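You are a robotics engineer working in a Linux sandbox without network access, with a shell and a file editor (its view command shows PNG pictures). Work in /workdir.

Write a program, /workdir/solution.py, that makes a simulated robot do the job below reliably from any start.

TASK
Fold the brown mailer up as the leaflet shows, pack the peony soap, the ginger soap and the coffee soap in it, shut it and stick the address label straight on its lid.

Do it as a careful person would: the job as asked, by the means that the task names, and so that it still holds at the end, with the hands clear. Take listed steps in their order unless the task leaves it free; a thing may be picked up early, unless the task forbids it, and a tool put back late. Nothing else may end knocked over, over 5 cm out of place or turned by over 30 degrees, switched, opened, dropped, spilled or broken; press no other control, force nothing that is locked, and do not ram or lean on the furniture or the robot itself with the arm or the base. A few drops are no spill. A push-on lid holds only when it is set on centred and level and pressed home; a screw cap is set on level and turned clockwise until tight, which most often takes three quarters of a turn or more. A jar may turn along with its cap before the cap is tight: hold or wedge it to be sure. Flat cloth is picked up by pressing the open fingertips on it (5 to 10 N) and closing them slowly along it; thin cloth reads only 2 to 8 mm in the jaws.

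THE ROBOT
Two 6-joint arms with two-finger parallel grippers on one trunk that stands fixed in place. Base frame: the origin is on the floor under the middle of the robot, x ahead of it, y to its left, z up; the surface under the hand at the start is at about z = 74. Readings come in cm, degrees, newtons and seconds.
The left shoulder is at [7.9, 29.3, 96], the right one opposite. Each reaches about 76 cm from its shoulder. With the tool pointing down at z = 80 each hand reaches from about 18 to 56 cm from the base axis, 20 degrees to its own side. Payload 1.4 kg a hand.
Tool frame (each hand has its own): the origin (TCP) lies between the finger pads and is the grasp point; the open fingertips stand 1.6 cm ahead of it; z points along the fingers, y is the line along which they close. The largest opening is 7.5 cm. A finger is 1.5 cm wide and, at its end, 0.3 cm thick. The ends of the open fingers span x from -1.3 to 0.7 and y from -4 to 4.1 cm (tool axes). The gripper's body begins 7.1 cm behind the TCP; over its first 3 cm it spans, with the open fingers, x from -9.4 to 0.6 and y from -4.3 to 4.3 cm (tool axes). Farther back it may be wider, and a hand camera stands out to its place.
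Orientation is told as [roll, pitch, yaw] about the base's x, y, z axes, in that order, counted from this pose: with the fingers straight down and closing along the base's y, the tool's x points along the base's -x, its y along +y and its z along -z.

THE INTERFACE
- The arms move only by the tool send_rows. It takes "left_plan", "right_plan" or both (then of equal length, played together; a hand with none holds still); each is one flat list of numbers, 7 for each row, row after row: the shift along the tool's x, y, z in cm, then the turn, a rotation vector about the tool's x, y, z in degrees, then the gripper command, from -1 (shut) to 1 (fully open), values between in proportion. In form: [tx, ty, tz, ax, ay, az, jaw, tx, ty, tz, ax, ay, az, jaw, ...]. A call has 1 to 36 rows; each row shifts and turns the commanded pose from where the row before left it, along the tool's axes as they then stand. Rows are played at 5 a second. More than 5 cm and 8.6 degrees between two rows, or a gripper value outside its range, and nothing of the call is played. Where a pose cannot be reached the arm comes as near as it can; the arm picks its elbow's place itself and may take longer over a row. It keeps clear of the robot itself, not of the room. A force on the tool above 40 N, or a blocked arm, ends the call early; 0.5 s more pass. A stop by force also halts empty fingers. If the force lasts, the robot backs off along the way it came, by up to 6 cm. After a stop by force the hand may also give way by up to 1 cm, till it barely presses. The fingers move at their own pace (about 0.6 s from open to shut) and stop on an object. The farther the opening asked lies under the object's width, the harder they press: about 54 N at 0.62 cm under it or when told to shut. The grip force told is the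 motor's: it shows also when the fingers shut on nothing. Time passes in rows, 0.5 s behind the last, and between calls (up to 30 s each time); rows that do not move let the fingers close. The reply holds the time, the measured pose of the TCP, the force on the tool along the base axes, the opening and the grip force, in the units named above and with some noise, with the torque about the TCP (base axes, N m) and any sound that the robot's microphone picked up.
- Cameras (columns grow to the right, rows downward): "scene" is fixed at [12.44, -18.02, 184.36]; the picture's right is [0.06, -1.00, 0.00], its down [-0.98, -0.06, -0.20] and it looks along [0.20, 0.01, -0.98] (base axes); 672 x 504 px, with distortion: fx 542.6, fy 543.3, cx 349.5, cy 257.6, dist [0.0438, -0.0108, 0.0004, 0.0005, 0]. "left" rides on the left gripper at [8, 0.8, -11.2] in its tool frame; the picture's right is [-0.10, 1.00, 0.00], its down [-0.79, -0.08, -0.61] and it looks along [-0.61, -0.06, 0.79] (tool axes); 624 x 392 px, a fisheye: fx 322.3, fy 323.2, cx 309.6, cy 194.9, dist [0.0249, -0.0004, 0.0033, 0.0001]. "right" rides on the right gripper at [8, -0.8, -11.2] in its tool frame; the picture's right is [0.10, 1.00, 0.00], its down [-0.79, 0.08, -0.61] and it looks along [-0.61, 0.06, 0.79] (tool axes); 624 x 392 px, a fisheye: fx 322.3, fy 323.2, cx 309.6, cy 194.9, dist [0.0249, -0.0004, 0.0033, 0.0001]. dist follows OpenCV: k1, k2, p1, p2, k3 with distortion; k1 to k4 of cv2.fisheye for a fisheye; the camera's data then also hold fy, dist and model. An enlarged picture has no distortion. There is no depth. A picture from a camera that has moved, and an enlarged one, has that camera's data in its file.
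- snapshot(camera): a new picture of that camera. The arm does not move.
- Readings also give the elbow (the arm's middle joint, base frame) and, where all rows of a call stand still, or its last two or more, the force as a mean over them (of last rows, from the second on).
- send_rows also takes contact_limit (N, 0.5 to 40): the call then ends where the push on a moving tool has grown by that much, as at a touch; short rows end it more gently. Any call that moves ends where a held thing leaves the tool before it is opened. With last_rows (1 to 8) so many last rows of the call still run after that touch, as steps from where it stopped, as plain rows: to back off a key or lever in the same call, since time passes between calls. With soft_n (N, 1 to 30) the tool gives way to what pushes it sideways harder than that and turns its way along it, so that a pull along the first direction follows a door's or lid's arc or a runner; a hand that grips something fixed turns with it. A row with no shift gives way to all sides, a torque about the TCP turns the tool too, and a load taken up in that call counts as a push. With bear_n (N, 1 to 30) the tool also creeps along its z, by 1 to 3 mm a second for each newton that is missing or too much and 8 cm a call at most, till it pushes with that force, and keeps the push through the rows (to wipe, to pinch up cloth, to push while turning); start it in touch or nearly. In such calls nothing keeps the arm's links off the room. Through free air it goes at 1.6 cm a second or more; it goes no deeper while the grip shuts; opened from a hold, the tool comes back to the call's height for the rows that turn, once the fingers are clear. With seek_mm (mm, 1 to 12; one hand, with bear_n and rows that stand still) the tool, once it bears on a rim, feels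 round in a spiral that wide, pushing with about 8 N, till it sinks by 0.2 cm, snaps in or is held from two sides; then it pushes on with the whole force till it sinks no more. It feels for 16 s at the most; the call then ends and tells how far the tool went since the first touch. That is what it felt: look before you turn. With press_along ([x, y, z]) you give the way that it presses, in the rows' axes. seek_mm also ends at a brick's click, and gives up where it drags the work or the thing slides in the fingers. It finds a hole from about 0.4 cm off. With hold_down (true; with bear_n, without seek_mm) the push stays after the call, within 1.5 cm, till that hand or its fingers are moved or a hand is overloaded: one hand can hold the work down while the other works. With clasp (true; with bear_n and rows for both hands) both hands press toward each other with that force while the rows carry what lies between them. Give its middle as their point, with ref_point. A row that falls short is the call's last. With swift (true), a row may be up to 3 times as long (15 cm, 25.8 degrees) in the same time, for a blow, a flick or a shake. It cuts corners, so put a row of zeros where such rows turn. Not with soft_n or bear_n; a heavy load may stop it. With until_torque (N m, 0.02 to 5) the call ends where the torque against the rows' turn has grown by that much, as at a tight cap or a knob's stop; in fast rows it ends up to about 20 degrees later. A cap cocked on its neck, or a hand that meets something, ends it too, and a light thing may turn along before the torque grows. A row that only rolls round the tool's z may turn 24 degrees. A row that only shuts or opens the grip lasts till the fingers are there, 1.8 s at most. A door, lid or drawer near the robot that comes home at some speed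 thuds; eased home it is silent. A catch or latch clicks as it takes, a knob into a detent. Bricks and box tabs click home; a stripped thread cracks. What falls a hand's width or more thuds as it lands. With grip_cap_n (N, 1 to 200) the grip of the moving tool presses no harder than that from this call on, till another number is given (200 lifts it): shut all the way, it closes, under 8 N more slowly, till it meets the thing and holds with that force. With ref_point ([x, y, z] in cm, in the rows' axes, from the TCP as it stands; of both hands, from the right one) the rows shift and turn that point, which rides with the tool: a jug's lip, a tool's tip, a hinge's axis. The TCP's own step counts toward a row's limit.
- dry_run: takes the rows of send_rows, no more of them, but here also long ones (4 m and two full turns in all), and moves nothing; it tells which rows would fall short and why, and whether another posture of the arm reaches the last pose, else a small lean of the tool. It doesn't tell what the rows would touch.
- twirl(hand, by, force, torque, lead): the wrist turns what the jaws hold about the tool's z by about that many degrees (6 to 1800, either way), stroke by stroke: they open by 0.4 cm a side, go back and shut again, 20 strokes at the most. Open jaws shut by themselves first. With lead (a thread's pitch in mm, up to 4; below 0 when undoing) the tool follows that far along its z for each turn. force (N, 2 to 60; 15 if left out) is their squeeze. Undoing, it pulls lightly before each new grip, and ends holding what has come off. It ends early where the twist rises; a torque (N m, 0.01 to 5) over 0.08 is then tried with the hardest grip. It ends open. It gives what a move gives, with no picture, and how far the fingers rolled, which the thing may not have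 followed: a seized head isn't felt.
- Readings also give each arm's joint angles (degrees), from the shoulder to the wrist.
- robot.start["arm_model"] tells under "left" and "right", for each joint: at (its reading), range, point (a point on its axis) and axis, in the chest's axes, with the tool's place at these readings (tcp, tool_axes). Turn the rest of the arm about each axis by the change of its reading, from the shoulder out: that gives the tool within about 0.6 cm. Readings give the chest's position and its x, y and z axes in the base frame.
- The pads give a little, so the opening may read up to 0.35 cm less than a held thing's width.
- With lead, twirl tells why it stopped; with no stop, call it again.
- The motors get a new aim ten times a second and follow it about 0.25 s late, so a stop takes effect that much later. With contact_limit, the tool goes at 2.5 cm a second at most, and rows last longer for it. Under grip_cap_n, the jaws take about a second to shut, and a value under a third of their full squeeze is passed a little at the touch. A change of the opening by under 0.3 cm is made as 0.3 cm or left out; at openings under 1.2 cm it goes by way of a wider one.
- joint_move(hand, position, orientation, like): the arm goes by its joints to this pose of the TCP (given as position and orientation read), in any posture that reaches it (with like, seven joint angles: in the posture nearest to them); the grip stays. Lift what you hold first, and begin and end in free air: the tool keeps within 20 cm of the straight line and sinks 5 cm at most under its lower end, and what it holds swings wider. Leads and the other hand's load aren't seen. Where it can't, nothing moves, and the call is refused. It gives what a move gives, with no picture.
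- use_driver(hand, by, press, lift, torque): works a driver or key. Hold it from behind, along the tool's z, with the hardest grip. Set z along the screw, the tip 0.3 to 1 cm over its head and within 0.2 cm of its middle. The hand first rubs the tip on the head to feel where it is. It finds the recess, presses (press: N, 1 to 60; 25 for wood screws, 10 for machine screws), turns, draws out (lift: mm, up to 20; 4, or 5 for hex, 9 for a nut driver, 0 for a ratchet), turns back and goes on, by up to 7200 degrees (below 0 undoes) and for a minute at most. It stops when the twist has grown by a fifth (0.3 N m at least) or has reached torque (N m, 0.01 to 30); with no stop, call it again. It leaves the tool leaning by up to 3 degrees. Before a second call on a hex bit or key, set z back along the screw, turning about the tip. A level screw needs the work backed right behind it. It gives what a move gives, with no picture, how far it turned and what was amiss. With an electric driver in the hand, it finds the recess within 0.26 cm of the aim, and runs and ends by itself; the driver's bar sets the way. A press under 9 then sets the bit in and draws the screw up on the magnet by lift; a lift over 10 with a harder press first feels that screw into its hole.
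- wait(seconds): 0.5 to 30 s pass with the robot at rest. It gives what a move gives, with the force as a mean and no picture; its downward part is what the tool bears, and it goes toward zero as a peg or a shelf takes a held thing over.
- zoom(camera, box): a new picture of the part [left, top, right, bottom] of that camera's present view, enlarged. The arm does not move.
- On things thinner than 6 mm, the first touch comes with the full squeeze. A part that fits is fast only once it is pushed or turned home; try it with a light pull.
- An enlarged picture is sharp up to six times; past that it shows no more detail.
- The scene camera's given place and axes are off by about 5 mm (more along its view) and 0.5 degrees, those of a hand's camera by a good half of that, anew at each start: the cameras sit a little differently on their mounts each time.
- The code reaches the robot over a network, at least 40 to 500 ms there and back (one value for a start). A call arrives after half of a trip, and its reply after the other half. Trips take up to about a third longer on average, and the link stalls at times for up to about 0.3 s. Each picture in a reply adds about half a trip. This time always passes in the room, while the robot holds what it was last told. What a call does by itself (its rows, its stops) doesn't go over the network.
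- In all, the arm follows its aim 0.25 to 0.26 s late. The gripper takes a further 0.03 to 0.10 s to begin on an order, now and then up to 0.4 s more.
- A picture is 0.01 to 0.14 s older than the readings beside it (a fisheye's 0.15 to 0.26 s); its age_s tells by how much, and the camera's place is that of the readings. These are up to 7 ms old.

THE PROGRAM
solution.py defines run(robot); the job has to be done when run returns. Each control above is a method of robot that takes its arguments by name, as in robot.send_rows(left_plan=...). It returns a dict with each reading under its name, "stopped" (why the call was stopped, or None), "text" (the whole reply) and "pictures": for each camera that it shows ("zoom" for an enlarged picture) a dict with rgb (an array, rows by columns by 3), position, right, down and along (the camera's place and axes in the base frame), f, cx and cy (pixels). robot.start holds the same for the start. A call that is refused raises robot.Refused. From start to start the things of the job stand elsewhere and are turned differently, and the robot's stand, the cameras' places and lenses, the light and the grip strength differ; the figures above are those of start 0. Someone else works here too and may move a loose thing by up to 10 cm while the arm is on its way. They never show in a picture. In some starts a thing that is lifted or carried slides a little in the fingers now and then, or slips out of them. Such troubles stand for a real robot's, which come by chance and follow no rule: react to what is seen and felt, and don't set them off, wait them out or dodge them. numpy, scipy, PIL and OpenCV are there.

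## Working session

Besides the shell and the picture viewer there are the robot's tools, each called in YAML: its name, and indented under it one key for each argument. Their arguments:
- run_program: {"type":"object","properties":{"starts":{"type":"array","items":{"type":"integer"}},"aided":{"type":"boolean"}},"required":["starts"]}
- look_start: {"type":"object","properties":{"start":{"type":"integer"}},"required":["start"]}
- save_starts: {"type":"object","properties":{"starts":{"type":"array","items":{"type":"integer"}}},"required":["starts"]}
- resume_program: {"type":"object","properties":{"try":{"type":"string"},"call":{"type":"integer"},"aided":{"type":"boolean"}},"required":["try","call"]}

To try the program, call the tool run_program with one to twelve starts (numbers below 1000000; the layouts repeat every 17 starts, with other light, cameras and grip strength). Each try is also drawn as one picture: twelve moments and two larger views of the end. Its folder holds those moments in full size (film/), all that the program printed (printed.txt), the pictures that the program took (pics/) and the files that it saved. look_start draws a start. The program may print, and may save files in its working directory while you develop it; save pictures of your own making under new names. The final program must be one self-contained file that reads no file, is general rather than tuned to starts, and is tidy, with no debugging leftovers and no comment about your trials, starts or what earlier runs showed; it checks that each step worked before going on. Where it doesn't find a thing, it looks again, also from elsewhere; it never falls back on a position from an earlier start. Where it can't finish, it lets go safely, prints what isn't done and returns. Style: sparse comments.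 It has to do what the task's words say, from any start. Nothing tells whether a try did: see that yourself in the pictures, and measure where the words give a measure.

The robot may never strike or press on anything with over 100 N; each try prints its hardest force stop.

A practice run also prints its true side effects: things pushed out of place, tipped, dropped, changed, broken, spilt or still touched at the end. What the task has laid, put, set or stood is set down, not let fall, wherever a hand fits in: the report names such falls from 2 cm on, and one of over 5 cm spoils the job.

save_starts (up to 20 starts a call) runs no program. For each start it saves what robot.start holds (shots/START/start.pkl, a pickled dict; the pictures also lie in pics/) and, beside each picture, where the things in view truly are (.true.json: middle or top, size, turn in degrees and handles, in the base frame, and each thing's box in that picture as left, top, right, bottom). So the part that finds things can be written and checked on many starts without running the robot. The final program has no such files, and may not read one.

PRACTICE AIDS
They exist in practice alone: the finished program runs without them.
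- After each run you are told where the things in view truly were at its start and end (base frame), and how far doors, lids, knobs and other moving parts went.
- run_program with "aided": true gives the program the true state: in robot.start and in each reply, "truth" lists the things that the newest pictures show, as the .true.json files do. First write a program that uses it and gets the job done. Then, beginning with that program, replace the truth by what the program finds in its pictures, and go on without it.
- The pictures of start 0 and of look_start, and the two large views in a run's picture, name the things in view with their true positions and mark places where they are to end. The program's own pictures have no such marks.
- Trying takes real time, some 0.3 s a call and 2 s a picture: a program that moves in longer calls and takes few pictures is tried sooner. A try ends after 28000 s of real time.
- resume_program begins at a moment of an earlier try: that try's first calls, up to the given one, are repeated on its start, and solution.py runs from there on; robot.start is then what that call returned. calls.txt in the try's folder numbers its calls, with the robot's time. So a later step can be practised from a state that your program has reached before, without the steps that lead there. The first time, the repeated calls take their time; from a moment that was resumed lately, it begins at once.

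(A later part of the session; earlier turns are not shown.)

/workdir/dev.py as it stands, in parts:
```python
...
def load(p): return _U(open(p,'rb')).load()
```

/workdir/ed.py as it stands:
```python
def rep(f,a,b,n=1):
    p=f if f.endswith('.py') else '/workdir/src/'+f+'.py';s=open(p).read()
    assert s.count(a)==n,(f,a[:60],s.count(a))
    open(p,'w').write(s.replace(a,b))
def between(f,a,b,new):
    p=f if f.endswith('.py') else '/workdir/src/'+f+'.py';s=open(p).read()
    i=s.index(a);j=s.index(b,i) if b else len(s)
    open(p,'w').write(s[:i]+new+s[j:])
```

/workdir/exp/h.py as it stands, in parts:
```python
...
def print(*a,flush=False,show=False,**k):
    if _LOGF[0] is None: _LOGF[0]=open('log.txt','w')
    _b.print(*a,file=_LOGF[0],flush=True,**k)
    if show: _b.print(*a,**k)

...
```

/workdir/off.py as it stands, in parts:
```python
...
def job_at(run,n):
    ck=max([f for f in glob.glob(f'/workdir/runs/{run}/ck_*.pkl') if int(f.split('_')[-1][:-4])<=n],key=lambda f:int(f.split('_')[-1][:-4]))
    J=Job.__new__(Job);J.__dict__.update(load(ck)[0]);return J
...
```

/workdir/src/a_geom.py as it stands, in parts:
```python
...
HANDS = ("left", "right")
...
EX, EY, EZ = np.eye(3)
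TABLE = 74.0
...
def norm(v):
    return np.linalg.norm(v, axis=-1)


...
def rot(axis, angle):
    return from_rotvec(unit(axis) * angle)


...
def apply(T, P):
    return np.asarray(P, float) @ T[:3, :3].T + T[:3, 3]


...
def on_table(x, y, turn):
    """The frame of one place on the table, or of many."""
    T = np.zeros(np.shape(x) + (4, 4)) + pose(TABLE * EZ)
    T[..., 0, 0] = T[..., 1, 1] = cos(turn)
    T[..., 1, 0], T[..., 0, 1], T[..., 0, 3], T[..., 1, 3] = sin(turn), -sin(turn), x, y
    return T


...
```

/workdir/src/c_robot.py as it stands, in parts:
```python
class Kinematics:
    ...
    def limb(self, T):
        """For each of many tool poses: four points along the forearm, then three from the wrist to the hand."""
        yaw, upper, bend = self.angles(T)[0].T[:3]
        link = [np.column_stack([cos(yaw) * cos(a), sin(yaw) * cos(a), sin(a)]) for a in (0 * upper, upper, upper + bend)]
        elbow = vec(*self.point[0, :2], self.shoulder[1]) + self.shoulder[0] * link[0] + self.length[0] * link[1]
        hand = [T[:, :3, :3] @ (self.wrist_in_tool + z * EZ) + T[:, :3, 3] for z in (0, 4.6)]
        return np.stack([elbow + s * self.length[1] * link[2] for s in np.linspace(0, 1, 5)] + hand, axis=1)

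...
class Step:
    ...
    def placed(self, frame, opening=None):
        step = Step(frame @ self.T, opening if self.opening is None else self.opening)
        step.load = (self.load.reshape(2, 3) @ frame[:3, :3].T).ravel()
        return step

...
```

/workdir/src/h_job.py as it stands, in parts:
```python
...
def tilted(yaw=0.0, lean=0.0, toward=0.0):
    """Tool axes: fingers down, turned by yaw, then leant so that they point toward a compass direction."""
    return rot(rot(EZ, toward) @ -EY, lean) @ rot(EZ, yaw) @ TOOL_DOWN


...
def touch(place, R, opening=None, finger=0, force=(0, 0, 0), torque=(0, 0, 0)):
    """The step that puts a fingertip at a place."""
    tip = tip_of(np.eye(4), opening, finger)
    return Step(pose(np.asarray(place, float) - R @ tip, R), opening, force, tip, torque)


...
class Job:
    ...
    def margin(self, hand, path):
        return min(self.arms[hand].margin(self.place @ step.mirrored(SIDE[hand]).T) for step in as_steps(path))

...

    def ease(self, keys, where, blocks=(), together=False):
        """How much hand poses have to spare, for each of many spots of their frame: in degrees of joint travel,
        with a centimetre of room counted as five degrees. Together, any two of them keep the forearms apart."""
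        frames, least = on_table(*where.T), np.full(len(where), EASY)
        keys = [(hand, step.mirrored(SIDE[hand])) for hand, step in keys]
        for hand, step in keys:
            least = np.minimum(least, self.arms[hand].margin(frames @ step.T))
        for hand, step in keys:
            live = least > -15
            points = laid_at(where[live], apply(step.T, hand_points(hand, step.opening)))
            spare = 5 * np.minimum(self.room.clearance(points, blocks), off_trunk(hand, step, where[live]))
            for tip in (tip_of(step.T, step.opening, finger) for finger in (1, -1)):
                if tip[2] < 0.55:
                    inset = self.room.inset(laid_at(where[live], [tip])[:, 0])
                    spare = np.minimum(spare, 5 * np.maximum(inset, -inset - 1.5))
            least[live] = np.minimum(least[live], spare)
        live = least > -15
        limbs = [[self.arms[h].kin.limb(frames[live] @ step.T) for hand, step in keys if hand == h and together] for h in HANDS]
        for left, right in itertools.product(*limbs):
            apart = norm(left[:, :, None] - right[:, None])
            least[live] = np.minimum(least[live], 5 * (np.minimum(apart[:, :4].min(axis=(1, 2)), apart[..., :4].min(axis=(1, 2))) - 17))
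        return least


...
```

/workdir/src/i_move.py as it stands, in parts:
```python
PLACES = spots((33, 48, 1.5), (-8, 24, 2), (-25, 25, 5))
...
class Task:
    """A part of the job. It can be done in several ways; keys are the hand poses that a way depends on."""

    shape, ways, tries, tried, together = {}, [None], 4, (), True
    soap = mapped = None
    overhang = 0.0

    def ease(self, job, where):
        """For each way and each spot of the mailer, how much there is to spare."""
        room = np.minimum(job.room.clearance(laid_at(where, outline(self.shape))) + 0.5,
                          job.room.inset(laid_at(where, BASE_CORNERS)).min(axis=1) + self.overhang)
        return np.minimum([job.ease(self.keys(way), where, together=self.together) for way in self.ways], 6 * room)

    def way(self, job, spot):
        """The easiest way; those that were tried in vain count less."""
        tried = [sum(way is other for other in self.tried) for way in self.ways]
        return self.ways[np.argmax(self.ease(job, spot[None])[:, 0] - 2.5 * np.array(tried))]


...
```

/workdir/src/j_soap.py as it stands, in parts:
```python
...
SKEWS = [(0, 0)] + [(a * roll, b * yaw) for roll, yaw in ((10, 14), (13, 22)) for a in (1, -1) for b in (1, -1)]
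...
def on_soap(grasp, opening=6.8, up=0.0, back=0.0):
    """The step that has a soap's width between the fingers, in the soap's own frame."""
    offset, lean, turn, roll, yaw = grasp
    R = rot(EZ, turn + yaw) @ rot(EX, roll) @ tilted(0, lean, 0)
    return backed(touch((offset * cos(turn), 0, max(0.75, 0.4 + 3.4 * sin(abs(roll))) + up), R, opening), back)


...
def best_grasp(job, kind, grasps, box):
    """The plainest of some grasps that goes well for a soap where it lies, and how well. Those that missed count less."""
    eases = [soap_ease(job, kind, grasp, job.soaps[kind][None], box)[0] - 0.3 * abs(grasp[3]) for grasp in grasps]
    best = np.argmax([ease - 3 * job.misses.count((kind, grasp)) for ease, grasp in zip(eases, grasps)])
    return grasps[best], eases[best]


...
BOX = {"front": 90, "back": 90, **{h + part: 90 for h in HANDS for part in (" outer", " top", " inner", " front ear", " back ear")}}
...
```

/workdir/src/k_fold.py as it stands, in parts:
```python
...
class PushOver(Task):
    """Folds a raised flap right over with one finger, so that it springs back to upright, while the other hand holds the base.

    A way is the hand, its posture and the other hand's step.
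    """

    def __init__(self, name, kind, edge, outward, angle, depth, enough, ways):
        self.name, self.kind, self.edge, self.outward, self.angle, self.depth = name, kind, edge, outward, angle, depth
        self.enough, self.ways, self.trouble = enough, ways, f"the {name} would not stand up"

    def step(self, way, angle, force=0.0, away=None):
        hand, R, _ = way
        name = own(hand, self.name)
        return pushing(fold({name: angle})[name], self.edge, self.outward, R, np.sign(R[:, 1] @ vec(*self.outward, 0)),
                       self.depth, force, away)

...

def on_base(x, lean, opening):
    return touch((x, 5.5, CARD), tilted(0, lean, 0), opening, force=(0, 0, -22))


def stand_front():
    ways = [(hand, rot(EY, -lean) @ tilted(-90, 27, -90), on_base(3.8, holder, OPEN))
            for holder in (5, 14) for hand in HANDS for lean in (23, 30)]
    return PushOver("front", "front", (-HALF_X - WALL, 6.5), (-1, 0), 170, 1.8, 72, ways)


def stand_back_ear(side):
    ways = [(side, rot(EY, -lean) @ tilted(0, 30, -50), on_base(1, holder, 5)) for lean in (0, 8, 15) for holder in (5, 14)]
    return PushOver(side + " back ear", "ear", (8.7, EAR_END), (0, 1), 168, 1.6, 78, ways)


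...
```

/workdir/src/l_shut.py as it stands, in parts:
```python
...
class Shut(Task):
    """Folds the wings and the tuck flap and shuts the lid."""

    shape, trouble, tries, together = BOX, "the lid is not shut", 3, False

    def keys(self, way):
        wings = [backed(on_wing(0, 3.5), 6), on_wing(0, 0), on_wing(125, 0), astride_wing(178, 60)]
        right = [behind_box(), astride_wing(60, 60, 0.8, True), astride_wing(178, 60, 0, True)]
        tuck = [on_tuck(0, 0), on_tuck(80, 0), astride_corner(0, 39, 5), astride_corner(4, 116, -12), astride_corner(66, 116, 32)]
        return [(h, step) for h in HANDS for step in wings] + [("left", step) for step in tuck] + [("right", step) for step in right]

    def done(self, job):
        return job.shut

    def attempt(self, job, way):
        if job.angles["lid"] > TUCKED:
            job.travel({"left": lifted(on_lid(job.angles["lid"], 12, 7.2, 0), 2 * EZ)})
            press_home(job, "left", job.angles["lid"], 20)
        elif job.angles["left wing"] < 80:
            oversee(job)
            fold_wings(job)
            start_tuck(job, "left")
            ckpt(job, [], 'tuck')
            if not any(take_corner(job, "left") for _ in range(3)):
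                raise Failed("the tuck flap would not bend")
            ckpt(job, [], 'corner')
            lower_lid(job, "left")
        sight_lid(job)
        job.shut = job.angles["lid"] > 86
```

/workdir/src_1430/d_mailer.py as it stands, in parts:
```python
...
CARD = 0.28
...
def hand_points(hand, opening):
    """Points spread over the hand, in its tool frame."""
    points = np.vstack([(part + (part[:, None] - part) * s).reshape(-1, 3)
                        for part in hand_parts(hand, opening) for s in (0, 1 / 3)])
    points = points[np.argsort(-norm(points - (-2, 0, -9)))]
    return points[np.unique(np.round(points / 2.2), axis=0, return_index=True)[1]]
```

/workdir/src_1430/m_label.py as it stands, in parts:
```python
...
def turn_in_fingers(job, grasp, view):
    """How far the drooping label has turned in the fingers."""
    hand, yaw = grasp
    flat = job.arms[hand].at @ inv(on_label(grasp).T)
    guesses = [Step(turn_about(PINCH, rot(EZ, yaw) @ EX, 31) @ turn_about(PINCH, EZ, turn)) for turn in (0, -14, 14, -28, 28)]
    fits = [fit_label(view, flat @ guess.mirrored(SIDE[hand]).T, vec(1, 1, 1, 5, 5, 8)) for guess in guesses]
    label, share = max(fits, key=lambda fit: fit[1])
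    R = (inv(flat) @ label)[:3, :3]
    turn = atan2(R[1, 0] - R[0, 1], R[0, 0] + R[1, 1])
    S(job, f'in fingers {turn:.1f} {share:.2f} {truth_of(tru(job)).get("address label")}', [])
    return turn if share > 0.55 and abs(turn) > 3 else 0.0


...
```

```bash
cd /workdir && grep -E "^(found|plan|\*|==|laid|peony|ginger|coffee|slid|!!)|meet|Failed" runs/091_start14/log.txt | cut -c1-200 | head -120
```

```text
found [46.39  9.27 23.77] {'peony': array([ 69.5,  37.4, 160.8]), 'ginger': array([56.3, 38.1,  2.8]), 'coffee': array([ 46. ,  37.5, 172.7])} [ 43.57 -19.03 -32.87] 34.5 46.5
== call 10 t10 survey
plan M[ 0.5 -0.2] -1  
peony (0, 41, 180, 10, -14) [ 5.2 -4.27 4.2 ] 0.84 M[ 0.5 -0.2] -1  
plan M[ 0.5 -0.2] -1  
ginger (0, 15, 0, 0, 0) [ 0.28 -0.06 0. ] 0.97 M[ 0.5 -0.2] -1  
laid [56.5 42. 0. ] 14 l[22.3 26.5 0.9] e[-0.1 0.6 0.5][-0. 1. 1.] x[ 2. -1. -5.] w4.6 g28 M[ 0.5 -0.2] -1  
plan M[ 0.5 -0.2] -1  
== call 35 t75 calibrated
* the front flap would not lift way 4 ease 6 at [46.44 9.46 23.77] M[ 0.4 -0.3] -1  
== call 38 t82 NOT DONE
plan M[0.5 2.1] -3  
* the front flap would not lift way 5 ease 8 at [47.38 7.21 25.54] M[0.5 2.1] -3  
== call 49 t109 ok
plan [[42.0, 6.0, -5.0], [42.0, 8.0, -15.0], [42.0, 8.0, 0.0], [43.5, 8.0, 0.0], [43.5, 18.0, 0.0], [45.0, 10.0, -20.0], [45.0, 20.0, -20.0]] M[0.6 0.2] -1  
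slid l[ 6.7 21.9 0.2] e[-0.2 0.1 -0.1][ 0. 0. -0.] x[ 2. 1. -4.] w0.0 g42 r[-4.2 4.1 0.5] e[0.3 0.3 0.2][ 0. -0. 1.] x[-1. -2. -5.] w0.0 g37 M[1.2 6.7] -17  
plan [[42.0, 6.0, -5.0], [42.0, 8.0, -15.0], [42.0, 8.0, 0.0], [43.5, 8.0, 0.0], [43.5, 18.0, 0.0], [45.0, 10.0, -20.0], [45.0, 20.0, -20.0]] M[ 0.5 -0.1] -0  
slid l[ 1.3 16.2 0.2] e[-0.3 0.2 -0.1][ 1. 0. -0.] x[ 1. 1. -4.] w0.0 g43 r[-1.6 12. 0.3] e[0.4 0.2 0. ][ 0. -0. 0.] x[-1. -2. -6.] w0.0 g42 M[0.2 1.6] -5  
plan M[0.6 0.1] -1  
* the left back ear flap would not lift way 0 ease 14 at [43.44 17.6 2.89] M[0.6 0.1] -1  
== call 76 t166 ok
plan M[0.6 0.3] -0  
* the left inner flap would not lift way 0 ease 14 at [43.36 17.61 3.1 ] M[0.6 0.3] -0  
== call 85 t186 NOT DONE
plan M[0.5 0.4] 0  
* the left inner flap would not lift way 1 ease 14 at [43.35 17.76 2.85] M[0.5 0.4] 0  
== call 93 t206 ok
plan M[0.7 0.6] -1  
* the right back ear flap would not lift way 4 ease 13 at [43.07 18.01 2.56] M[0.7 0.6] -1  
== call 101 t226 ok
plan M[0.7 0. ] -0  
* the right inner flap would not lift way 5 ease 13 at [43.15 18.15 2.26] M[0.7 0. ] -0  
== call 110 t247 ok
plan M[ 0.8 -0.2] -0  
* the front would not stand up way 2 ease 14 at [43.15 17.76 2.25] M[ 0.8 -0.2] -0  
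== call 131 t288 ok
plan M[0.4 0. ] -0  
* the left front ear would not stay in way 0 ease 12 at [43.58 17.54 2.3 ] M[0.4 0. ] -0  
== call 144 t320 NOT DONE
plan M[ 0.5 -0. ] -1  
* the left front ear would not stay in way 0 ease 12 at [43.34 17.62 2.56] M[ 0.5 -0. ] -1  
== call 157 t349 ok
plan [[42.0, 6.0, -5.0], [42.0, 8.0, -15.0], [42.0, 8.0, 0.0], [43.5, 8.0, 0.0], [45.0, 10.0, -20.0], [45.0, 20.0, -20.0]] M[ 0.5 -0.1] 0  
slid l[6.9 5.6 0.1] e[-0. 0.5 -0.2][ 1. 0. -0.] x[ 0. -3. -6.] w0.0 g39 r[-3.8 20.3 0.2] e[ 0.2 -0.3 -0.1][-1. -1. 0.] x[-0. 3. -3.] w0.0 g42 M[ 1.4 -6. ] -16 li38 
plan [[42.0, 6.0, -5.0], [42.0, 8.0, -15.0], [42.0, 8.0, 0.0], [43.5, 8.0, 0.0], [45.0, 10.0, -20.0], [45.0, 20.0, -20.0]] M[0.4 0.2] -0  
coffee (0, 15, 180, 0, 0) [ 6.61 1.54 -40. ] 0.72 M[0.4 0.2] -0  
plan [[42.0, 6.0, -5.0], [42.0, 8.0, -15.0], [42.0, 8.0, 0.0], [43.5, 8.0, 0.0], [43.5, 24.0, 10.0], [45.0, 10.0, -20.0]] M[0.4 0.2] -0  
slid l[ 2.5 12.3 0.1] e[-0.2 -0.2 -0.2][-1. 0. -0.] x[ 1. -2. -6.] w0.0 g42 r[-0.5 15.2 0.3] e[ 0.3 -0.1 0. ][-0. -1. 0.] x[ 1. 2. -3.] w0.0 g38 M[ 1.2 -1.1] -5  
plan M[0.4 0.2] -1  
* the right front ear would not stay in way 0 ease 5 at [ 44.97 10.2 -17.42] M[0.4 0.2] -1  
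== call 191 t424 ok
plan M[0.3 0.1] -0  
coffee (0, -8, 180, 13, 22) [-0.08 0.08 0. ] 0.88 M[0.3 0.1] -0  
plan M[ 0.4 -0.6] -0  
* the left back ear would not stand up way 5 ease 5 at [ 45.14 10.31 -17.76] M[ 0.4 -0.6] -0  
  !! 213 |left hand out of reach, approached as far as the arm can: row 17 (row 17: the arm would meet the other arm; short by 0.7 cm and 1.0 degrees)
  !! 215 |left hand out of reach, approached as far as the arm can: row 1 (row 1: the arm would meet the other arm; short by 2.3 cm and 2.0 degrees)
  !! 217 |left hand out of reach, approached as far as the arm can: row 1 (row 1: the arm would meet the other arm; short by 2.2 cm and 2.0 degrees)
== call 221 t482 NOT DONE
plan M[0.3 0.1] -0  
* the left back ear would not stand up way 2 ease 5 at [ 44.5 8.04 -19.79] M[0.3 0.1] -0  
  !! 230 |left hand out of reach, approached as far as the arm can: row 7 (row 7: the arm would meet the other arm; short by 0.8 cm and 1.0 degrees)
  !! 232 |left hand out of reach, approached as far as the arm can: row 1 (row 1: the arm would meet the other arm; short by 0.6 cm and 1.0 degrees)
  !! 234 |left hand out of reach, approached as far as the arm can: row 1 (row 1: the arm would meet the other arm; short by 2.8 cm and 2.0 degrees)
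== call 238 t512 NOT DONE
plan [[42.0, 6.0, -5.0], [42.0, 8.0, -15.0], [42.0, 8.0, 0.0], [42.0, 12.0, 0.0], [43.5, 8.0, 0.0], [43.5, 14.0, 5.0], [43.5, 24.0, 10.0]] M[ 0.3 -0. ] -0  
slid l[-9.2 16.3 0.1] e[-0.4 -0.3 -0.1][-1. 1. 0.] x[-1. -1. -5.] w0.0 g37 r[ 0.8 10.1 0.3] e[-0.3 0.4 0. ][ 1. 1. -0.] x[ 2. -0. -6.] w0.0 M[-2.1 3.3] 13  
plan [[42.0, 6.0, -5.0], [42.0, 8.0, -15.0], [42.0, 8.0, 0.0], [42.0, 12.0, 0.0], [43.5, 8.0, 0.0], [43.5, 14.0, 5.0], [43.5, 24.0, 10.0]] M[0.4 0.2] -1  
slid l[-3.3 14.7 0.3] e[-0.3 -0. -0. ][0. 1. 0.] x[-1. -2. -5.] w0.0 g38 r[ 0.5 13.1 0.4] e[-0.1 0. 0.1][ 0. -0. 0.] x[ 1. 2. -3.] w0.0 g40 M[-0.5 1.3] 3  
plan [[42.0, 6.0, -5.0], [42.0, 8.0, -15.0], [42.0, 8.0, 0.0], [42.0, 12.0, 0.0], [43.5, 8.0, 0.0], [43.5, 14.0, 5.0], [43.5, 24.0, 10.0]] M[0.5 0.2] -1  
slid l[-1.2 13.9 0.2] e[-0.1 0.2 -0.1][0. 0. 0.] x[-2. -1. -5.] w0.0 g38 r[ 0.2 14.8 0.2] e[-0.1 0.6 -0. ][ 1. -0. -0.] x[ 2. 1. -5.] w0.0 g43 M[0.3 0. ] 1  
plan M[0.5 0.2] -1  
* the left back ear would not stand up way 1 ease 4 at [42.22 12.14 -1.09] M[0.5 0.2] -1  
  !! 276 |left hand out of reach, approached as far as the arm can: row 9 (row 9: the arm would meet the other arm; short by 0.4 cm and 0.0 degrees)
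  !! 278 |left hand out of reach, approached as far as the arm can: row 1 (row 1: the arm would meet the other arm; short by 0.9 cm and 1.0 degrees)
  !! 280 |left hand out of reach, approached as far as the arm can: row 1 (row 1: the arm would meet the other arm; short by 3.3 cm and 3.0 degrees)
== call 284 t591 ok
plan [[42.0, 6.0, -5.0], [42.0, 8.0, -15.0], [42.0, 8.0, 0.0], [43.5, 8.0, 0.0], [43.5, 14.0, 5.0], [43.5, 24.0, 10.0]] M[0.3 0. ] -1  
slid l[-0.4 16.8 0.1] e[ 0.2 0.7 -0.2][ 2. -1. 0.] x[ 0. 1. -3.] w0.0 g38 r[ 2.6 12. 0.2] e[-0.3 0.4 -0.1][-0. 1. -0.] x[ 1. -2. -7.] w0.0 g42 M[1.4 2. ] 4  
plan M[0.5 0.1] -1  
* the right back ear would not stand up way 0 ease 10 at [43.16 13.62 2.57] M[0.5 0.1] -1  
== call 308 t642 ok
plan [[42.0, 6.0, -5.0], [42.0, 8.0, -15.0], [42.0, 8.0, 0.0], [42.0, 12.0, 0.0], [43.5, 8.0, 0.0], [43.5, 24.0, 10.0]] M[0.4 0.1] -1  
slid l[-0.9 12.6 0.2] e[-0.3 0.2 -0.1][ 1. 0. -0.] x[-1. -2. -5.] w0.0 g42 r[-1.6 15.9 0.3] e[0.3 0.3 0. ][ 1. -1. -0.] x[-2. 1. -3.] w0.0 M[-0.4 -1. ] -2  
plan [[42.0, 6.0, -5.0], [42.0, 8.0, -15.0], [42.0, 8.0, 0.0], [42.0, 12.0, 0.0], [43.5, 8.0, 0.0], [43.5, 24.0, 10.0]] M[0.6 0.1] -0  
slid l[-0.2 13.7 0.1] e[-0.2 0.2 -0.2][0. 1. 0.] x[ 0. -3. -6.] w0.0 g40 r[-0.4 14.8 0.2] e[ 0.2 0.3 -0. ][ 1. -1. -0.] x[-2. 1. -3.] w0.0 g42 M[ 0.4 -0. ] -0  
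plan M[0.5 0.2] -0  
* the left back ear would not stand up way 3 ease 4 at [42.19 12.34 1.07] M[0.5 0.2] -0  
  !! 337 |left hand out of reach, approached as far as the arm can: row 8 (row 8: the arm would meet the other arm; short by 0.5 cm and 0.0 degrees)
  !! 339 |left hand out of reach, approached as far as the arm can: row 1 (row 1: the arm would meet the other arm; short by 1.5 cm and 1.0 degrees)
  !! 341 |left hand out of reach, approached as far as the arm can: row 1 (row 1: the arm would meet the other arm; short by 2.1 cm and 2.0 degrees)
== call 345 t706 ok
plan [[42.0, 6.0, -5.0], [42.0, 8.0, -15.0], [42.0, 8.0, 0.0], [43.5, 8.0, 0.0], [43.5, 24.0, 10.0]] M[0.5 0.1] -1  
slid l[3.5 9.5 0.1] e[-0.1 0.4 -0.2][ 1. -0. 0.] x[ 0. -3. -5.] w0.0 g42 r[-3.8 17.8 0.3] e[ 0.2 -0. -0. ][-0. -1. 0.] x[-1. 2. -3.] w0.0 g42 M[ 0.4 -3. ] -12  
plan [[42.0, 6.0, -5.0], [42.0, 8.0, -15.0], [42.0, 8.0, 0.0], [43.5, 8.0, 0.0], [43.5, 24.0, 10.0]] M[0.5 0.3] -1  
slid l[ 1.1 12.9 0.1] e[-0.2 0.2 -0.2][0. 1. 0.] x[ 2. -2. -6.] w0.0 g37 r[-1. 14.9 0.3] e[ 0.1 -0.3 -0. ][-1. -1. -1.] x[-2. 2. -2.] w0.0 g37 M[ 0.8 -0.5] -4  
plan M[0.5 0.3] -1  
* the left side did not lock way 1 ease 3 at [ 42.22 8.64 -13.91] M[0.5 0.3] -1  
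    raise Failed(self.trouble)
<run_path>.Failed: the left side did not lock
<run_path>.Failed: the left side did not lock
```

look_start:
  start: 14

```text
time: 0.0
left_position: [27.38, 28.62, 95.39]
left_orientation: [0.2, -0.4, -0.1]
left_wrist_force: [-0.5, 0.6, -0.1]
left_torque: [0.02, 0.01, 0.01]
left_width: 7.5
left_gripper_force: 0.1
left_joint angles: [3.2, -3.0, 0.0, 113.5, 69.2, 90.2, 3.1]
left_elbow: [6.58, 29.99, 122.39]
right_position: [27.21, -1.86, 95.53]
right_orientation: [0.2, -0.4, 0.7]
right_wrist_force: [-1.2, -0.1, -1.1]
right_torque: [0.02, -0.03, 0.05]
right_width: 7.5
right_gripper_force: 0.0
right_joint angles: [47.8, 23.9, 0.0, 81.2, 74.6, 90.2, 47.1]
right_elbow: [14.51, -20.6, 120.1]
chest position: [-0.01, 0.01, 96.01]
chest axes: [[1.0, 0.0, 0.0], [0.0, 1.0, 0.0], [0.0, 0.0, 1.0]]
pictures: runs/092_start14/pics/000_scene.png, runs/092_start14/pics/000_right.png, runs/092_start14/pics/000_left.png
```

View /workdir/runs/092_start14/pics/000_scene.png

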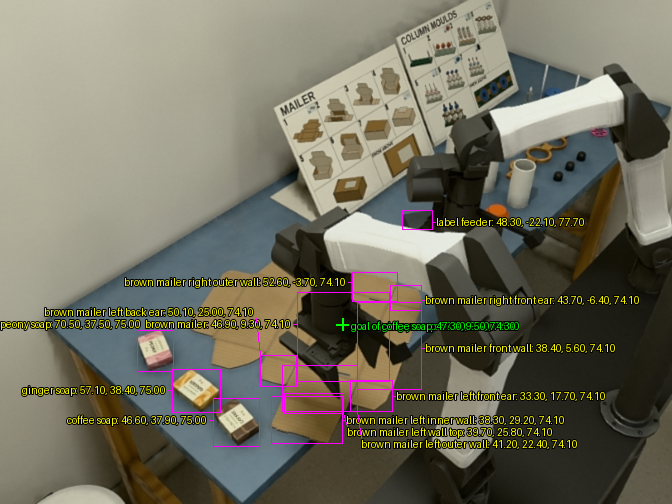

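```bash
cd /workdir && cat off.py && cat > /tmp/t1.py <<'E'
exec(open('/workdir/off.py').read())
L=pickle.load(open('/workdir/runs/091_start14/log.pkl','rb'))
J=job_at('091_start14',191)
for k,e in enumerate(L):
    if 'meet' in e['text']:
        lim=[J.arms[h].kin.limb(e[h]['read'][None])[0] for h in HANDS]
        d=norm(lim[0][:,None]-lim[1][None])
        print(k,e['text'][60:130]);
        print('  L',lim[0][[3,4,5,6]].round(0).tolist(),'R',lim[1][[3,4,5,6]].round(0).tolist())
        print('  ',d[3:,2:].round(0).tolist())
E
python3 /tmp/t1.py | head -40; sed -n 1,60p src/d_mailer.py
```

```text
import glob,pickle
for _f in sorted(glob.glob('/workdir/src/[a-y]_*.py'))+['/workdir/dev.py']: exec(compile(open(_f).read(),_f,'exec'))
class FakeRobot:
    def __init__(s,i): s.start=pickle.load(open(f'/workdir/shots/{i}/start.pkl','rb'))
import builtins,json
P=builtins.print
def job_at(run,n):
    ck=max([f for f in glob.glob(f'/workdir/runs/{run}/ck_*.pkl') if int(f.split('_')[-1][:-4])<=n],key=lambda f:int(f.split('_')[-1][:-4]))
    J=Job.__new__(Job);J.__dict__.update(load(ck)[0]);return J
def pic(run,name):
    d=json.load(open(f'/workdir/runs/{run}/pics/{name}.json'));d['rgb']=cv2.imread(f'/workdir/runs/{run}/pics/{name}.png')[...,::-1].copy();return d
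153 ow 17 (row 17: the arm would meet the other arm; short by 0.7 cm and 1
  L [[42.0, 24.0, 105.0], [48.0, 23.0, 101.0], [52.0, 23.0, 95.0], [54.0, 20.0, 92.0]] R [[40.0, -0.0, 102.0], [44.0, 4.0, 101.0], [45.0, 5.0, 93.0], [46.0, 4.0, 89.0]]
   [[29.0, 24.0, 21.0, 23.0, 26.0], [30.0, 25.0, 20.0, 21.0, 23.0], [33.0, 27.0, 21.0, 19.0, 20.0], [33.0, 26.0, 20.0, 18.0, 18.0]]
155 ow 1 (row 1: the arm would meet the other arm; short by 2.3 cm and 2.0
  L [[42.0, 24.0, 104.0], [48.0, 23.0, 101.0], [52.0, 23.0, 95.0], [54.0, 20.0, 92.0]] R [[40.0, -0.0, 102.0], [44.0, 4.0, 101.0], [45.0, 5.0, 93.0], [46.0, 4.0, 89.0]]
   [[29.0, 24.0, 21.0, 23.0, 26.0], [30.0, 25.0, 20.0, 21.0, 23.0], [33.0, 27.0, 21.0, 19.0, 20.0], [33.0, 27.0, 21.0, 18.0, 18.0]]
157 ow 1 (row 1: the arm would meet the other arm; short by 2.2 cm and 2.0
  L [[42.0, 24.0, 104.0], [47.0, 23.0, 101.0], [52.0, 22.0, 95.0], [53.0, 20.0, 91.0]] R [[40.0, -0.0, 102.0], [44.0, 4.0, 101.0], [45.0, 5.0, 93.0], [46.0, 4.0, 89.0]]
   [[29.0, 24.0, 20.0, 23.0, 26.0], [30.0, 24.0, 19.0, 20.0, 23.0], [32.0, 26.0, 21.0, 19.0, 20.0], [33.0, 26.0, 21.0, 18.0, 18.0]]
166 ow 7 (row 7: the arm would meet the other arm; short by 0.8 cm and 1.0
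  L [[45.0, 22.0, 105.0], [51.0, 21.0, 103.0], [54.0, 21.0, 96.0], [55.0, 18.0, 93.0]] R [[42.0, -1.0, 101.0], [47.0, 2.0, 100.0], [47.0, 3.0, 93.0], [47.0, 2.0, 88.0]]
   [[29.0, 24.0, 21.0, 24.0, 27.0], [30.0, 25.0, 20.0, 22.0, 24.0], [32.0, 26.0, 20.0, 20.0, 21.0], [31.0, 25.0, 20.0, 18.0, 19.0]]
168 ow 1 (row 1: the arm would meet the other arm; short by 0.6 cm and 1.0
  L [[45.0, 22.0, 105.0], [50.0, 21.0, 103.0], [54.0, 20.0, 96.0], [55.0, 18.0, 92.0]] R [[42.0, -1.0, 101.0], [46.0, 2.0, 100.0], [47.0, 3.0, 93.0], [47.0, 2.0, 88.0]]
   [[29.0, 24.0, 20.0, 23.0, 26.0], [30.0, 24.0, 19.0, 21.0, 24.0], [32.0, 26.0, 20.0, 20.0, 21.0], [31.0, 25.0, 19.0, 18.0, 18.0]]
170 ow 1 (row 1: the arm would meet the other arm; short by 2.8 cm and 2.0
  L [[45.0, 22.0, 105.0], [50.0, 21.0, 102.0], [54.0, 20.0, 96.0], [55.0, 18.0, 92.0]] R [[42.0, -1.0, 101.0], [46.0, 2.0, 100.0], [47.0, 3.0, 93.0], [47.0, 2.0, 88.0]]
   [[29.0, 24.0, 20.0, 23.0, 26.0], [30.0, 24.0, 19.0, 21.0, 24.0], [31.0, 25.0, 20.0, 19.0, 21.0], [31.0, 25.0, 19.0, 18.0, 18.0]]
196 ow 9 (row 9: the arm would meet the other arm; short by 0.4 cm and 0.0
  L [[41.0, 27.0, 106.0], [47.0, 26.0, 103.0], [50.0, 26.0, 96.0], [51.0, 24.0, 92.0]] R [[38.0, 2.0, 101.0], [43.0, 7.0, 101.0], [44.0, 7.0, 93.0], [45.0, 7.0, 89.0]]
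   [[30.0, 25.0, 21.0, 23.0, 26.0], [31.0, 25.0, 20.0, 21.0, 24.0], [33.0, 27.0, 21.0, 19.0, 20.0], [33.0, 27.0, 21.0, 18.0, 18.0]]
198 ow 1 (row 1: the arm would meet the other arm; short by 0.9 cm and 1.0
  L [[41.0, 26.0, 106.0], [47.0, 26.0, 102.0], [50.0, 25.0, 96.0], [51.0, 23.0, 92.0]] R [[38.0, 2.0, 101.0], [43.0, 7.0, 101.0], [44.0, 7.0, 93.0], [45.0, 7.0, 89.0]]
   [[29.0, 25.0, 20.0, 23.0, 26.0], [31.0, 25.0, 19.0, 21.0, 23.0], [32.0, 26.0, 20.0, 19.0, 20.0], [33.0, 27.0, 21.0, 18.0, 18.0]]
200 ow 1 (row 1: the arm would meet the other arm; short by 3.3 cm and 3.0
  L [[41.0, 26.0, 106.0], [47.0, 26.0, 102.0], [49.0, 25.0, 96.0], [51.0, 23.0, 92.0]] R [[38.0, 2.0, 102.0], [43.0, 7.0, 101.0], [44.0, 7.0, 93.0], [45.0, 7.0, 89.0]]
   [[29.0, 24.0, 20.0, 23.0, 26.0], [30.0, 25.0, 19.0, 20.0, 23.0], [32.0, 26.0, 20.0, 19.0, 20.0], [33.0, 26.0, 21.0, 18.0, 17.0]]
237 ow 8 (row 8: the arm would meet the other arm; short by 0.5 cm and 0.0
  L [[38.0, 27.0, 106.0], [43.0, 26.0, 102.0], [47.0, 26.0, 96.0], [49.0, 24.0, 92.0]] R [[39.0, 2.0, 101.0], [43.0, 7.0, 100.0], [44.0, 7.0, 93.0], [45.0, 7.0, 89.0]]
   [[29.0, 25.0, 21.0, 24.0, 27.0], [30.0, 24.0, 20.0, 21.0, 23.0], [31.0, 25.0, 20.0, 19.0, 20.0], [31.0, 26.0, 20.0, 17.0, 18.0]]
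239 ow 1 (row 1: the arm would meet the other arm; short by 1.5 cm and 1.0
  L [[38.0, 27.0, 106.0], [43.0, 26.0, 102.0], [47.0, 26.0, 96.0], [49.0, 24.0, 92.0]] R [[39.0, 2.0, 101.0], [43.0, 7.0, 100.0], [44.0, 7.0, 93.0], [45.0, 7.0, 89.0]]
   [[29.0, 25.0, 21.0, 24.0, 27.0], [29.0, 24.0, 19.0, 21.0, 23.0], [31.0, 25.0, 20.0, 19.0, 20.0], [31.0, 25.0, 20.0, 17.0, 18.0]]
241 ow 1 (row 1: the arm would meet the other arm; short by 2.1 cm and 2.0
  L [[38.0, 27.0, 106.0], [43.0, 26.0, 102.0], [47.0, 26.0, 96.0], [49.0, 24.0, 92.0]] R [[39.0, 2.0, 101.0], [43.0, 7.0, 100.0], [44.0, 7.0, 93.0], [45.0, 7.0, 89.0]]
   [[29.0, 25.0, 21.0, 24.0, 27.0], [29.0, 24.0, 19.0, 21.0, 23.0], [31.0, 25.0, 20.0, 19.0, 20.0], [31.0, 25.0, 20.0, 17.0, 18.0]]


# The blank in its own frame (cm): origin under the middle of the base, x toward the lid, y to the left.
CARD = 0.28
HALF_X, HALF_Y, WALL = 5.9, 10.8, 6.75
LID_X, TUCK_X, TUCK_END = 12.65, 24.15, 30.3
TOP_Y, INNER_Y, INNER_END = 17.65, 18.35, 24.82
EAR_Y, EAR_END, WING_Y, WING_END = 10.5, 15.95, 9.73, 15.57


def blank_panels():
    """name: (parent, point on the crease, crease axis, outline)."""
    def both(half):
        return half + [(x, -y) for x, y in half[::-1]]

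    notch = [(-12.63 + 1.07 * sin(a), 1.07 * cos(a)) for a in (0, 25, 50, 77)]
    panels = {
        "base": (None, None, None, both([(-HALF_X, HALF_Y), (HALF_X, HALF_Y)])),
        "front": ("base", (-HALF_X, 0), EY, both([(-HALF_X, EAR_Y), (-12.63, EAR_Y)] + notch)),
        "back": ("base", (HALF_X, 0), -EY, both([(HALF_X, EAR_Y), (LID_X, EAR_Y)])),
        "lid": ("back", (LID_X, 0), -EY, both([(LID_X, WING_Y), (TUCK_X, WING_Y)])),
        "tuck": ("lid", (TUCK_X, 0), -EY,
                 both([(TUCK_X, 9.22), (28.1, 9.22), (28.95, 9.05), (29.65, 8.58), (30.13, 7.87), (TUCK_END, 7.0)])),
    }
    ear = [(6.17, EAR_Y), (6.17, 15.55), (6.57, EAR_END), (10.85, EAR_END), (12.22, 13.5), (12.42, EAR_Y)]
    wing = [(12.95, WING_Y), (13.1, 10.75), (13.55, 11.8), (14.2, 12.7), (15.1, 13.65), (16.3, 14.6),
            (17.8, WING_END), (21.4, WING_END), (23.45, WING_Y)]
    for hand, s in SIDE.items():
        def side(points):
            return [(x, s * y) for x, y in points]

        def strip(y0, x0, y1, x1):
            return side([(-x0, y0), (x0, y0), (x1, y1), (-x1, y1)])

        panels[hand + " outer"] = ("base", (0, s * HALF_Y), s * EX, strip(HALF_Y, 6.02, TOP_Y, 6.02))
        panels[hand + " top"] = (hand + " outer", (0, s * TOP_Y), s * EX, strip(TOP_Y, 5.62, INNER_Y, 5.6))
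        panels[hand + " inner"] = (hand + " top", (0, s * INNER_Y), s * EX, strip(INNER_Y, 5.6, INNER_END, 5.33))
        panels[hand + " front ear"] = ("front", (0, s * EAR_Y), s * EX, side([(-x, y) for x, y in ear]))
        panels[hand + " back ear"] = ("back", (0, s * EAR_Y), s * EX, side(ear))
        panels[hand + " wing"] = ("lid", (0, s * WING_Y), s * EX, side(wing))
    return panels


PANELS = blank_panels()
NAMES = list(PANELS)
CREASES = NAMES[1:]


def fold(angles):
    """For each panel, the map from flat coordinates to the folded mailer's."""
    frames = {"base": np.eye(4)}
    for name in CREASES:
        parent, point, axis, _ = PANELS[name]
        frames[name] = frames[parent] @ turn_about(vec(*point, CARD / 2), axis, angles.get(name, 0.0))
    return frames


def moved_by(name):
    return [] if name == "base" else [name] + moved_by(PANELS[name][0])
```

```bash
cd /workdir && cat > /tmp/t2.py <<'E'
exec(open('/workdir/off.py').read())
J=job_at('091_start14',49)
print=P
print(J.soaps, J.room.front,J.room.left)
for spot in ([75.2,33.2,165],[72,30,180],[78,30,180],[75,40,180],[72,30,90]):
  J.soaps['peony']=np.array(spot,float)
  out=[]
  for off,lean in ((0,41),(-2.4,41),(0,47),(-2.4,47),(-2.4,52),(-3,56)):
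    g,e=best_grasp(J,'peony',[(off,lean,t,*s) for s in SKEWS for t in (0,180)],None)
    st=on_soap(g).placed(on_table(*spot)); pts=apply(st.T,hand_points('left',6.8))
    out.append((g,round(e,1),round(float(J.arms['left'].margin(st.T)),1),round(np.sort(pts[:,2])[8]-TABLE,1)))
  print(spot,*out,sep='\n   ')
E
python3 /tmp/t2.py; grep -n "def hand_parts" -A22 src/*.py | cut -c1-190; grep -n "def on_soap" -A5 src/j_soap.py
```

```text
{'peony': array([ 74.75,  33.08, 165.  ]), 'ginger': array([56.5, 42. ,  0. ]), 'coffee': array([ 45.96,  37.51, 172.67])} 34.5 46.5
[75.2, 33.2, 165]
   ((0, 41, 180, -13, 22), np.float64(-37.8), -62.2, np.float64(3.8))
   ((-2.4, 41, 180, 10, 14), np.float64(-15.0), 4.6, np.float64(3.6))
   ((0, 47, 180, -13, 22), np.float64(-13.2), 4.6, np.float64(2.5))
   ((-2.4, 47, 180, 10, 14), np.float64(9.7), 26.4, np.float64(2.6))
   ((-2.4, 52, 180, 13, 22), np.float64(10.1), 37.4, np.float64(1.7))
   ((-3, 56, 180, 10, 14), np.float64(7.7), 52.7, np.float64(0.7))
[72, 30, 180]
   ((0, 41, 180, -13, 22), np.float64(1.2), 20.8, np.float64(3.8))
   ((-2.4, 41, 180, 0, 0), np.float64(14.0), 35.4, np.float64(3.6))
   ((0, 47, 180, 0, 0), np.float64(14.0), 34.2, np.float64(2.4))
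   ((-2.4, 47, 180, 0, 0), np.float64(12.0), 55.5, np.float64(2.4))
   ((-2.4, 52, 180, 10, 14), np.float64(11.0), 54.7, np.float64(1.6))
   ((-3, 56, 180, 10, 14), np.float64(11.0), 56.8, np.float64(0.7))
[78, 30, 180]
   ((0, 41, 180, -13, 22), np.float64(-58.0), -144.6, np.float64(3.8))
   ((-2.4, 41, 180, -13, 22), np.float64(-34.3), -48.6, np.float64(3.8))
   ((0, 47, 180, -13, 22), np.float64(-36.0), -64.4, np.float64(2.5))
   ((-2.4, 47, 180, -13, 22), np.float64(-12.3), 5.4, np.float64(2.5))
   ((-2.4, 52, 180, -13, 22), np.float64(4.8), 19.9, np.float64(1.7))
   ((-3, 56, 180, 0, 0), np.float64(14.0), 34.0, np.float64(0.5))
[75, 40, 180]
   ((0, 41, 180, -13, 22), np.float64(-36.9), -60.5, np.float64(3.8))
   ((-2.4, 41, 180, -13, 22), np.float64(-13.6), 5.9, np.float64(3.8))
   ((0, 47, 180, -13, 22), np.float64(-13.5), 3.9, np.float64(2.5))
   ((-2.4, 47, 180, -13, 22), np.float64(9.8), 26.7, np.float64(2.5))
   ((-2.4, 52, 180, -13, 22), np.float64(9.1), 42.5, np.float64(1.7))
   ((-3, 56, 180, 13, 22), np.float64(8.5), 40.5, np.float64(0.9))
[72, 30, 90]
   ((0, 41, 180, 13, 22), np.float64(-47.9), -98.6, np.float64(3.8))
   ((-2.4, 41, 180, 13, 22), np.float64(-52.8), -118.7, np.float64(3.8))
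   ((0, 47, 180, 13, 22), np.float64(-42.3), -82.5, np.float64(2.9))
   ((-2.4, 47, 180, 13, 22), np.float64(-48.4), -107.1, np.float64(2.9))
   ((-2.4, 52, 180, 13, 22), np.float64(-45.4), -101.4, np.float64(1.7))
   ((-3, 56, 180, 13, 22), np.float64(-45.6), -107.8, np.float64(0.9))
src/d_mailer.py:125:def hand_parts(hand, opening):
src/d_mailer.py-126-    """The hand as convex pieces in its tool frame."""
src/d_mailer.py-127-    finger = [(1.6, -0.4, 0.25), (0.0, -1.4, 0.45), (-1.7, -3.0, 0.7), (-5.5, -6.8, 2.3), (-7.1, -7.6, 2.3)]
src/d_mailer.py-128-    parts = []
src/d_mailer.py-129-    for s in (1, -1):
src/d_mailer.py-130-        rings = [box_corners((x, 0.65), (s * opening / 2, s * (opening / 2 + thick)), (z,)) for z, x, thick in finger]
src/d_mailer.py-131-        parts += [np.vstack(rings[:3]), np.vstack(rings[2:])]
src/d_mailer.py-132-    y = 0.8 * SIDE[hand]
src/d_mailer.py-133-    return parts + [box_corners((-9.4, 0.6), (-4.3, 4.3), (-7.1, -10.1)),
src/d_mailer.py-134-                    box_corners((-7.6, -1.2), (-3.2, 3.2), (-10.1, -20.0)),
src/d_mailer.py-135-                    np.vstack([box_corners((-1.5,), (-1.2, 1.2), (-11, -14)), box_corners((9,), (y - 1, y + 1), (-13, -15))]),
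src/d_mailer.py-136-                    box_corners((6.3, 11.5), (y - 2.2, y + 2.2), (-10.2, -15.5))]
src/d_mailer.py-137-
src/d_mailer.py-138-
src/d_mailer.py-139-def hand_points(hand, opening):
src/d_mailer.py-140-    """Points spread over the hand, in its tool frame."""
src/d_mailer.py-141-    points = np.vstack([(part + (part[:, None] - part) * s).reshape(-1, 3)
src/d_mailer.py-142-                        for part in hand_parts(hand, opening) for s in (0, 1 / 3)])
src/d_mailer.py-143-    points = points[np.argsort(-norm(points - (-2, 0, -9)))]
src/d_mailer.py-144-    return points[np.unique(np.round(points / 2.2), axis=0, return_index=True)[1]]
9:def on_soap(grasp, opening=6.8, up=0.0, back=0.0):
10-    """The step that has a soap's width between the fingers, in the soap's own frame."""
11-    offset, lean, turn, roll, yaw = grasp
12-    R = rot(EZ, turn + yaw) @ rot(EX, roll) @ tilted(0, lean, 0)
13-    return backed(touch((offset * cos(turn), 0, max(0.75, 0.4 + 3.4 * sin(abs(roll))) + up), R, opening), back)
14-
```

```bash
cd /workdir && cp -r src src_1600 && cat > /tmp/e1.py <<'E'
exec(open('/workdir/ed.py').read())
rep('m_label',"return turn if share > 0.55 and abs(turn) > 3 else 0.0","return turn if share > 0.55 else 0.0")
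rep('h_job',"def ease(self, keys, where, blocks=(), together=False):","def ease(self, keys, where, blocks=(), apart=0):")
rep('h_job',"with a centimetre of room counted as five degrees. Together, any two of them keep the forearms apart.","with a centimetre of room counted as five degrees. Any two of them are to keep the forearms so far apart.")
rep('h_job',"if hand == h and together]","if hand == h and apart]")
rep('h_job',"""            apart = norm(left[:, :, None] - right[:, None])
            least[live] = np.minimum(least[live], 5 * (np.minimum(apart[:, :4].min(axis=(1, 2)), apart[..., :4].min(axis=(1, 2))) - 17))""",
"""            gaps = norm(left[:, :, None] - right[:, None])
            least[live] = np.minimum(least[live], 5 * (np.minimum(gaps[:, :4].min(axis=(1, 2)), gaps[..., :4].min(axis=(1, 2))) - apart))""")
rep('i_move',"shape, ways, tries, tried, together = {}, [None], 4, (), True","shape, ways, tries, tried, apart = {}, [None], 4, (), 17")
rep('i_move',"together=self.together","apart=self.apart")
rep('l_shut','shape, trouble, tries, together = BOX, "the lid is not shut", 3, False','shape, trouble, tries, apart = BOX, "the lid is not shut", 3, 0')
rep('k_fold','''    A way is the hand, its posture and the other hand's step.
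    """
''','''    A way is the hand, its posture and the other hand's step.
    """

    apart = 20
''')
rep('k_fold','''def on_base(x, lean, opening):
    return touch((x, 5.5, CARD), tilted(0, lean, 0), opening, force=(0, 0, -22))''','''def on_base(x, lean, opening, yaw=0):
    return touch((x, 5.5, CARD), tilted(yaw, lean, yaw), opening, force=(0, 0, -22))''')
rep('k_fold','''    ways = [(side, rot(EY, -lean) @ tilted(0, 30, -50), on_base(1, holder, 5)) for lean in (0, 8, 15) for holder in (5, 14)]''',
'''    holders = on_base(1, 5, 5), on_base(1, 14, 5), on_base(1.5, 15, 5, -60)
    ways = [(side, rot(EY, -lean) @ tilted(0, 30, -50), holder) for holder in holders for lean in (0, 8, 15)]''')
E
python3 /tmp/e1.py; cat > /tmp/t3.py <<'E'
exec(open('/workdir/off.py').read())
print=P
for run,n in (('091_start14',49),('091_start9',49),('088_start2',49)):
  J=job_at(run,n)
  for T in (stand_front(),stand_back_ear('left'),stand_back_ear('right')):
    out=[]
    for ap in (17,20):
        T.apart=ap;e=T.ease(J,PLACES)
        out.append((ap,int((e.max(0)>=8).sum()),int((e.max(0)>=13).sum()),[(int((x>=8).sum())) for x in e]))
    print(run,T.name,*out)
J=job_at('091_start14',49)
T=stand_back_ear('left')
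for yaw,lean in ((-60,15),(-90,15),(-45,15),(-60,22),(-90,22)):
    T.ways=[(T.ways[0][0],rot(EY,-l)@tilted(0,30,-50),on_base(1.5,lean,5,yaw)) for l in (0,8,15)]
    print(yaw,lean,T.ease(J,np.array([[43.5,18,0],[43,14,0],[42,12,0],[45,10,-18],[42,8,-15]])).max(0).round(0))
E
python3 /tmp/t3.py
```

```text
091_start14 front (17, 157, 104, [0, 0, 124, 146, 0, 0, 117, 157]) (20, 81, 16, [0, 0, 25, 81, 0, 0, 8, 35])
091_start14 left back ear (17, 0, 0, [0, 0, 0, 0, 0, 0, 0, 0, 0]) (20, 0, 0, [0, 0, 0, 0, 0, 0, 0, 0, 0])
091_start14 right back ear (17, 113, 68, [32, 65, 113, 32, 65, 113, 32, 65, 113]) (20, 103, 35, [6, 16, 42, 32, 55, 85, 31, 49, 78])
091_start9 front (17, 603, 388, [68, 51, 528, 460, 120, 88, 501, 476]) (20, 458, 233, [68, 51, 261, 334, 112, 87, 159, 225])
091_start9 left back ear (17, 433, 287, [186, 244, 293, 249, 292, 343, 262, 312, 374]) (20, 182, 62, [31, 70, 126, 37, 69, 113, 45, 78, 125])
091_start9 right back ear (17, 969, 835, [685, 843, 968, 684, 843, 968, 684, 843, 968]) (20, 949, 686, [425, 517, 622, 575, 698, 817, 565, 680, 795])
088_start2 front (17, 461, 339, [4, 2, 407, 370, 15, 6, 384, 387]) (20, 302, 148, [4, 2, 185, 255, 15, 6, 96, 159])
088_start2 left back ear (17, 117, 54, [20, 35, 49, 50, 66, 84, 57, 76, 100]) (20, 23, 1, [0, 1, 6, 4, 9, 18, 6, 10, 16])
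088_start2 right back ear (17, 600, 503, [359, 483, 600, 359, 483, 600, 359, 483, 600]) (20, 575, 361, [199, 253, 334, 333, 411, 489, 324, 391, 469])
-60 15 [-39.  -8.   2.  -8.  -6.]
-90 15 [-44. -13.   1.  -9.  -6.]
-45 15 [-38.  -7.   1.  -9.  -6.]
-60 22 [-8.  6.  5. -3. -6.]
-90 22 [-21.   7.   5.  -2.  -6.]
```

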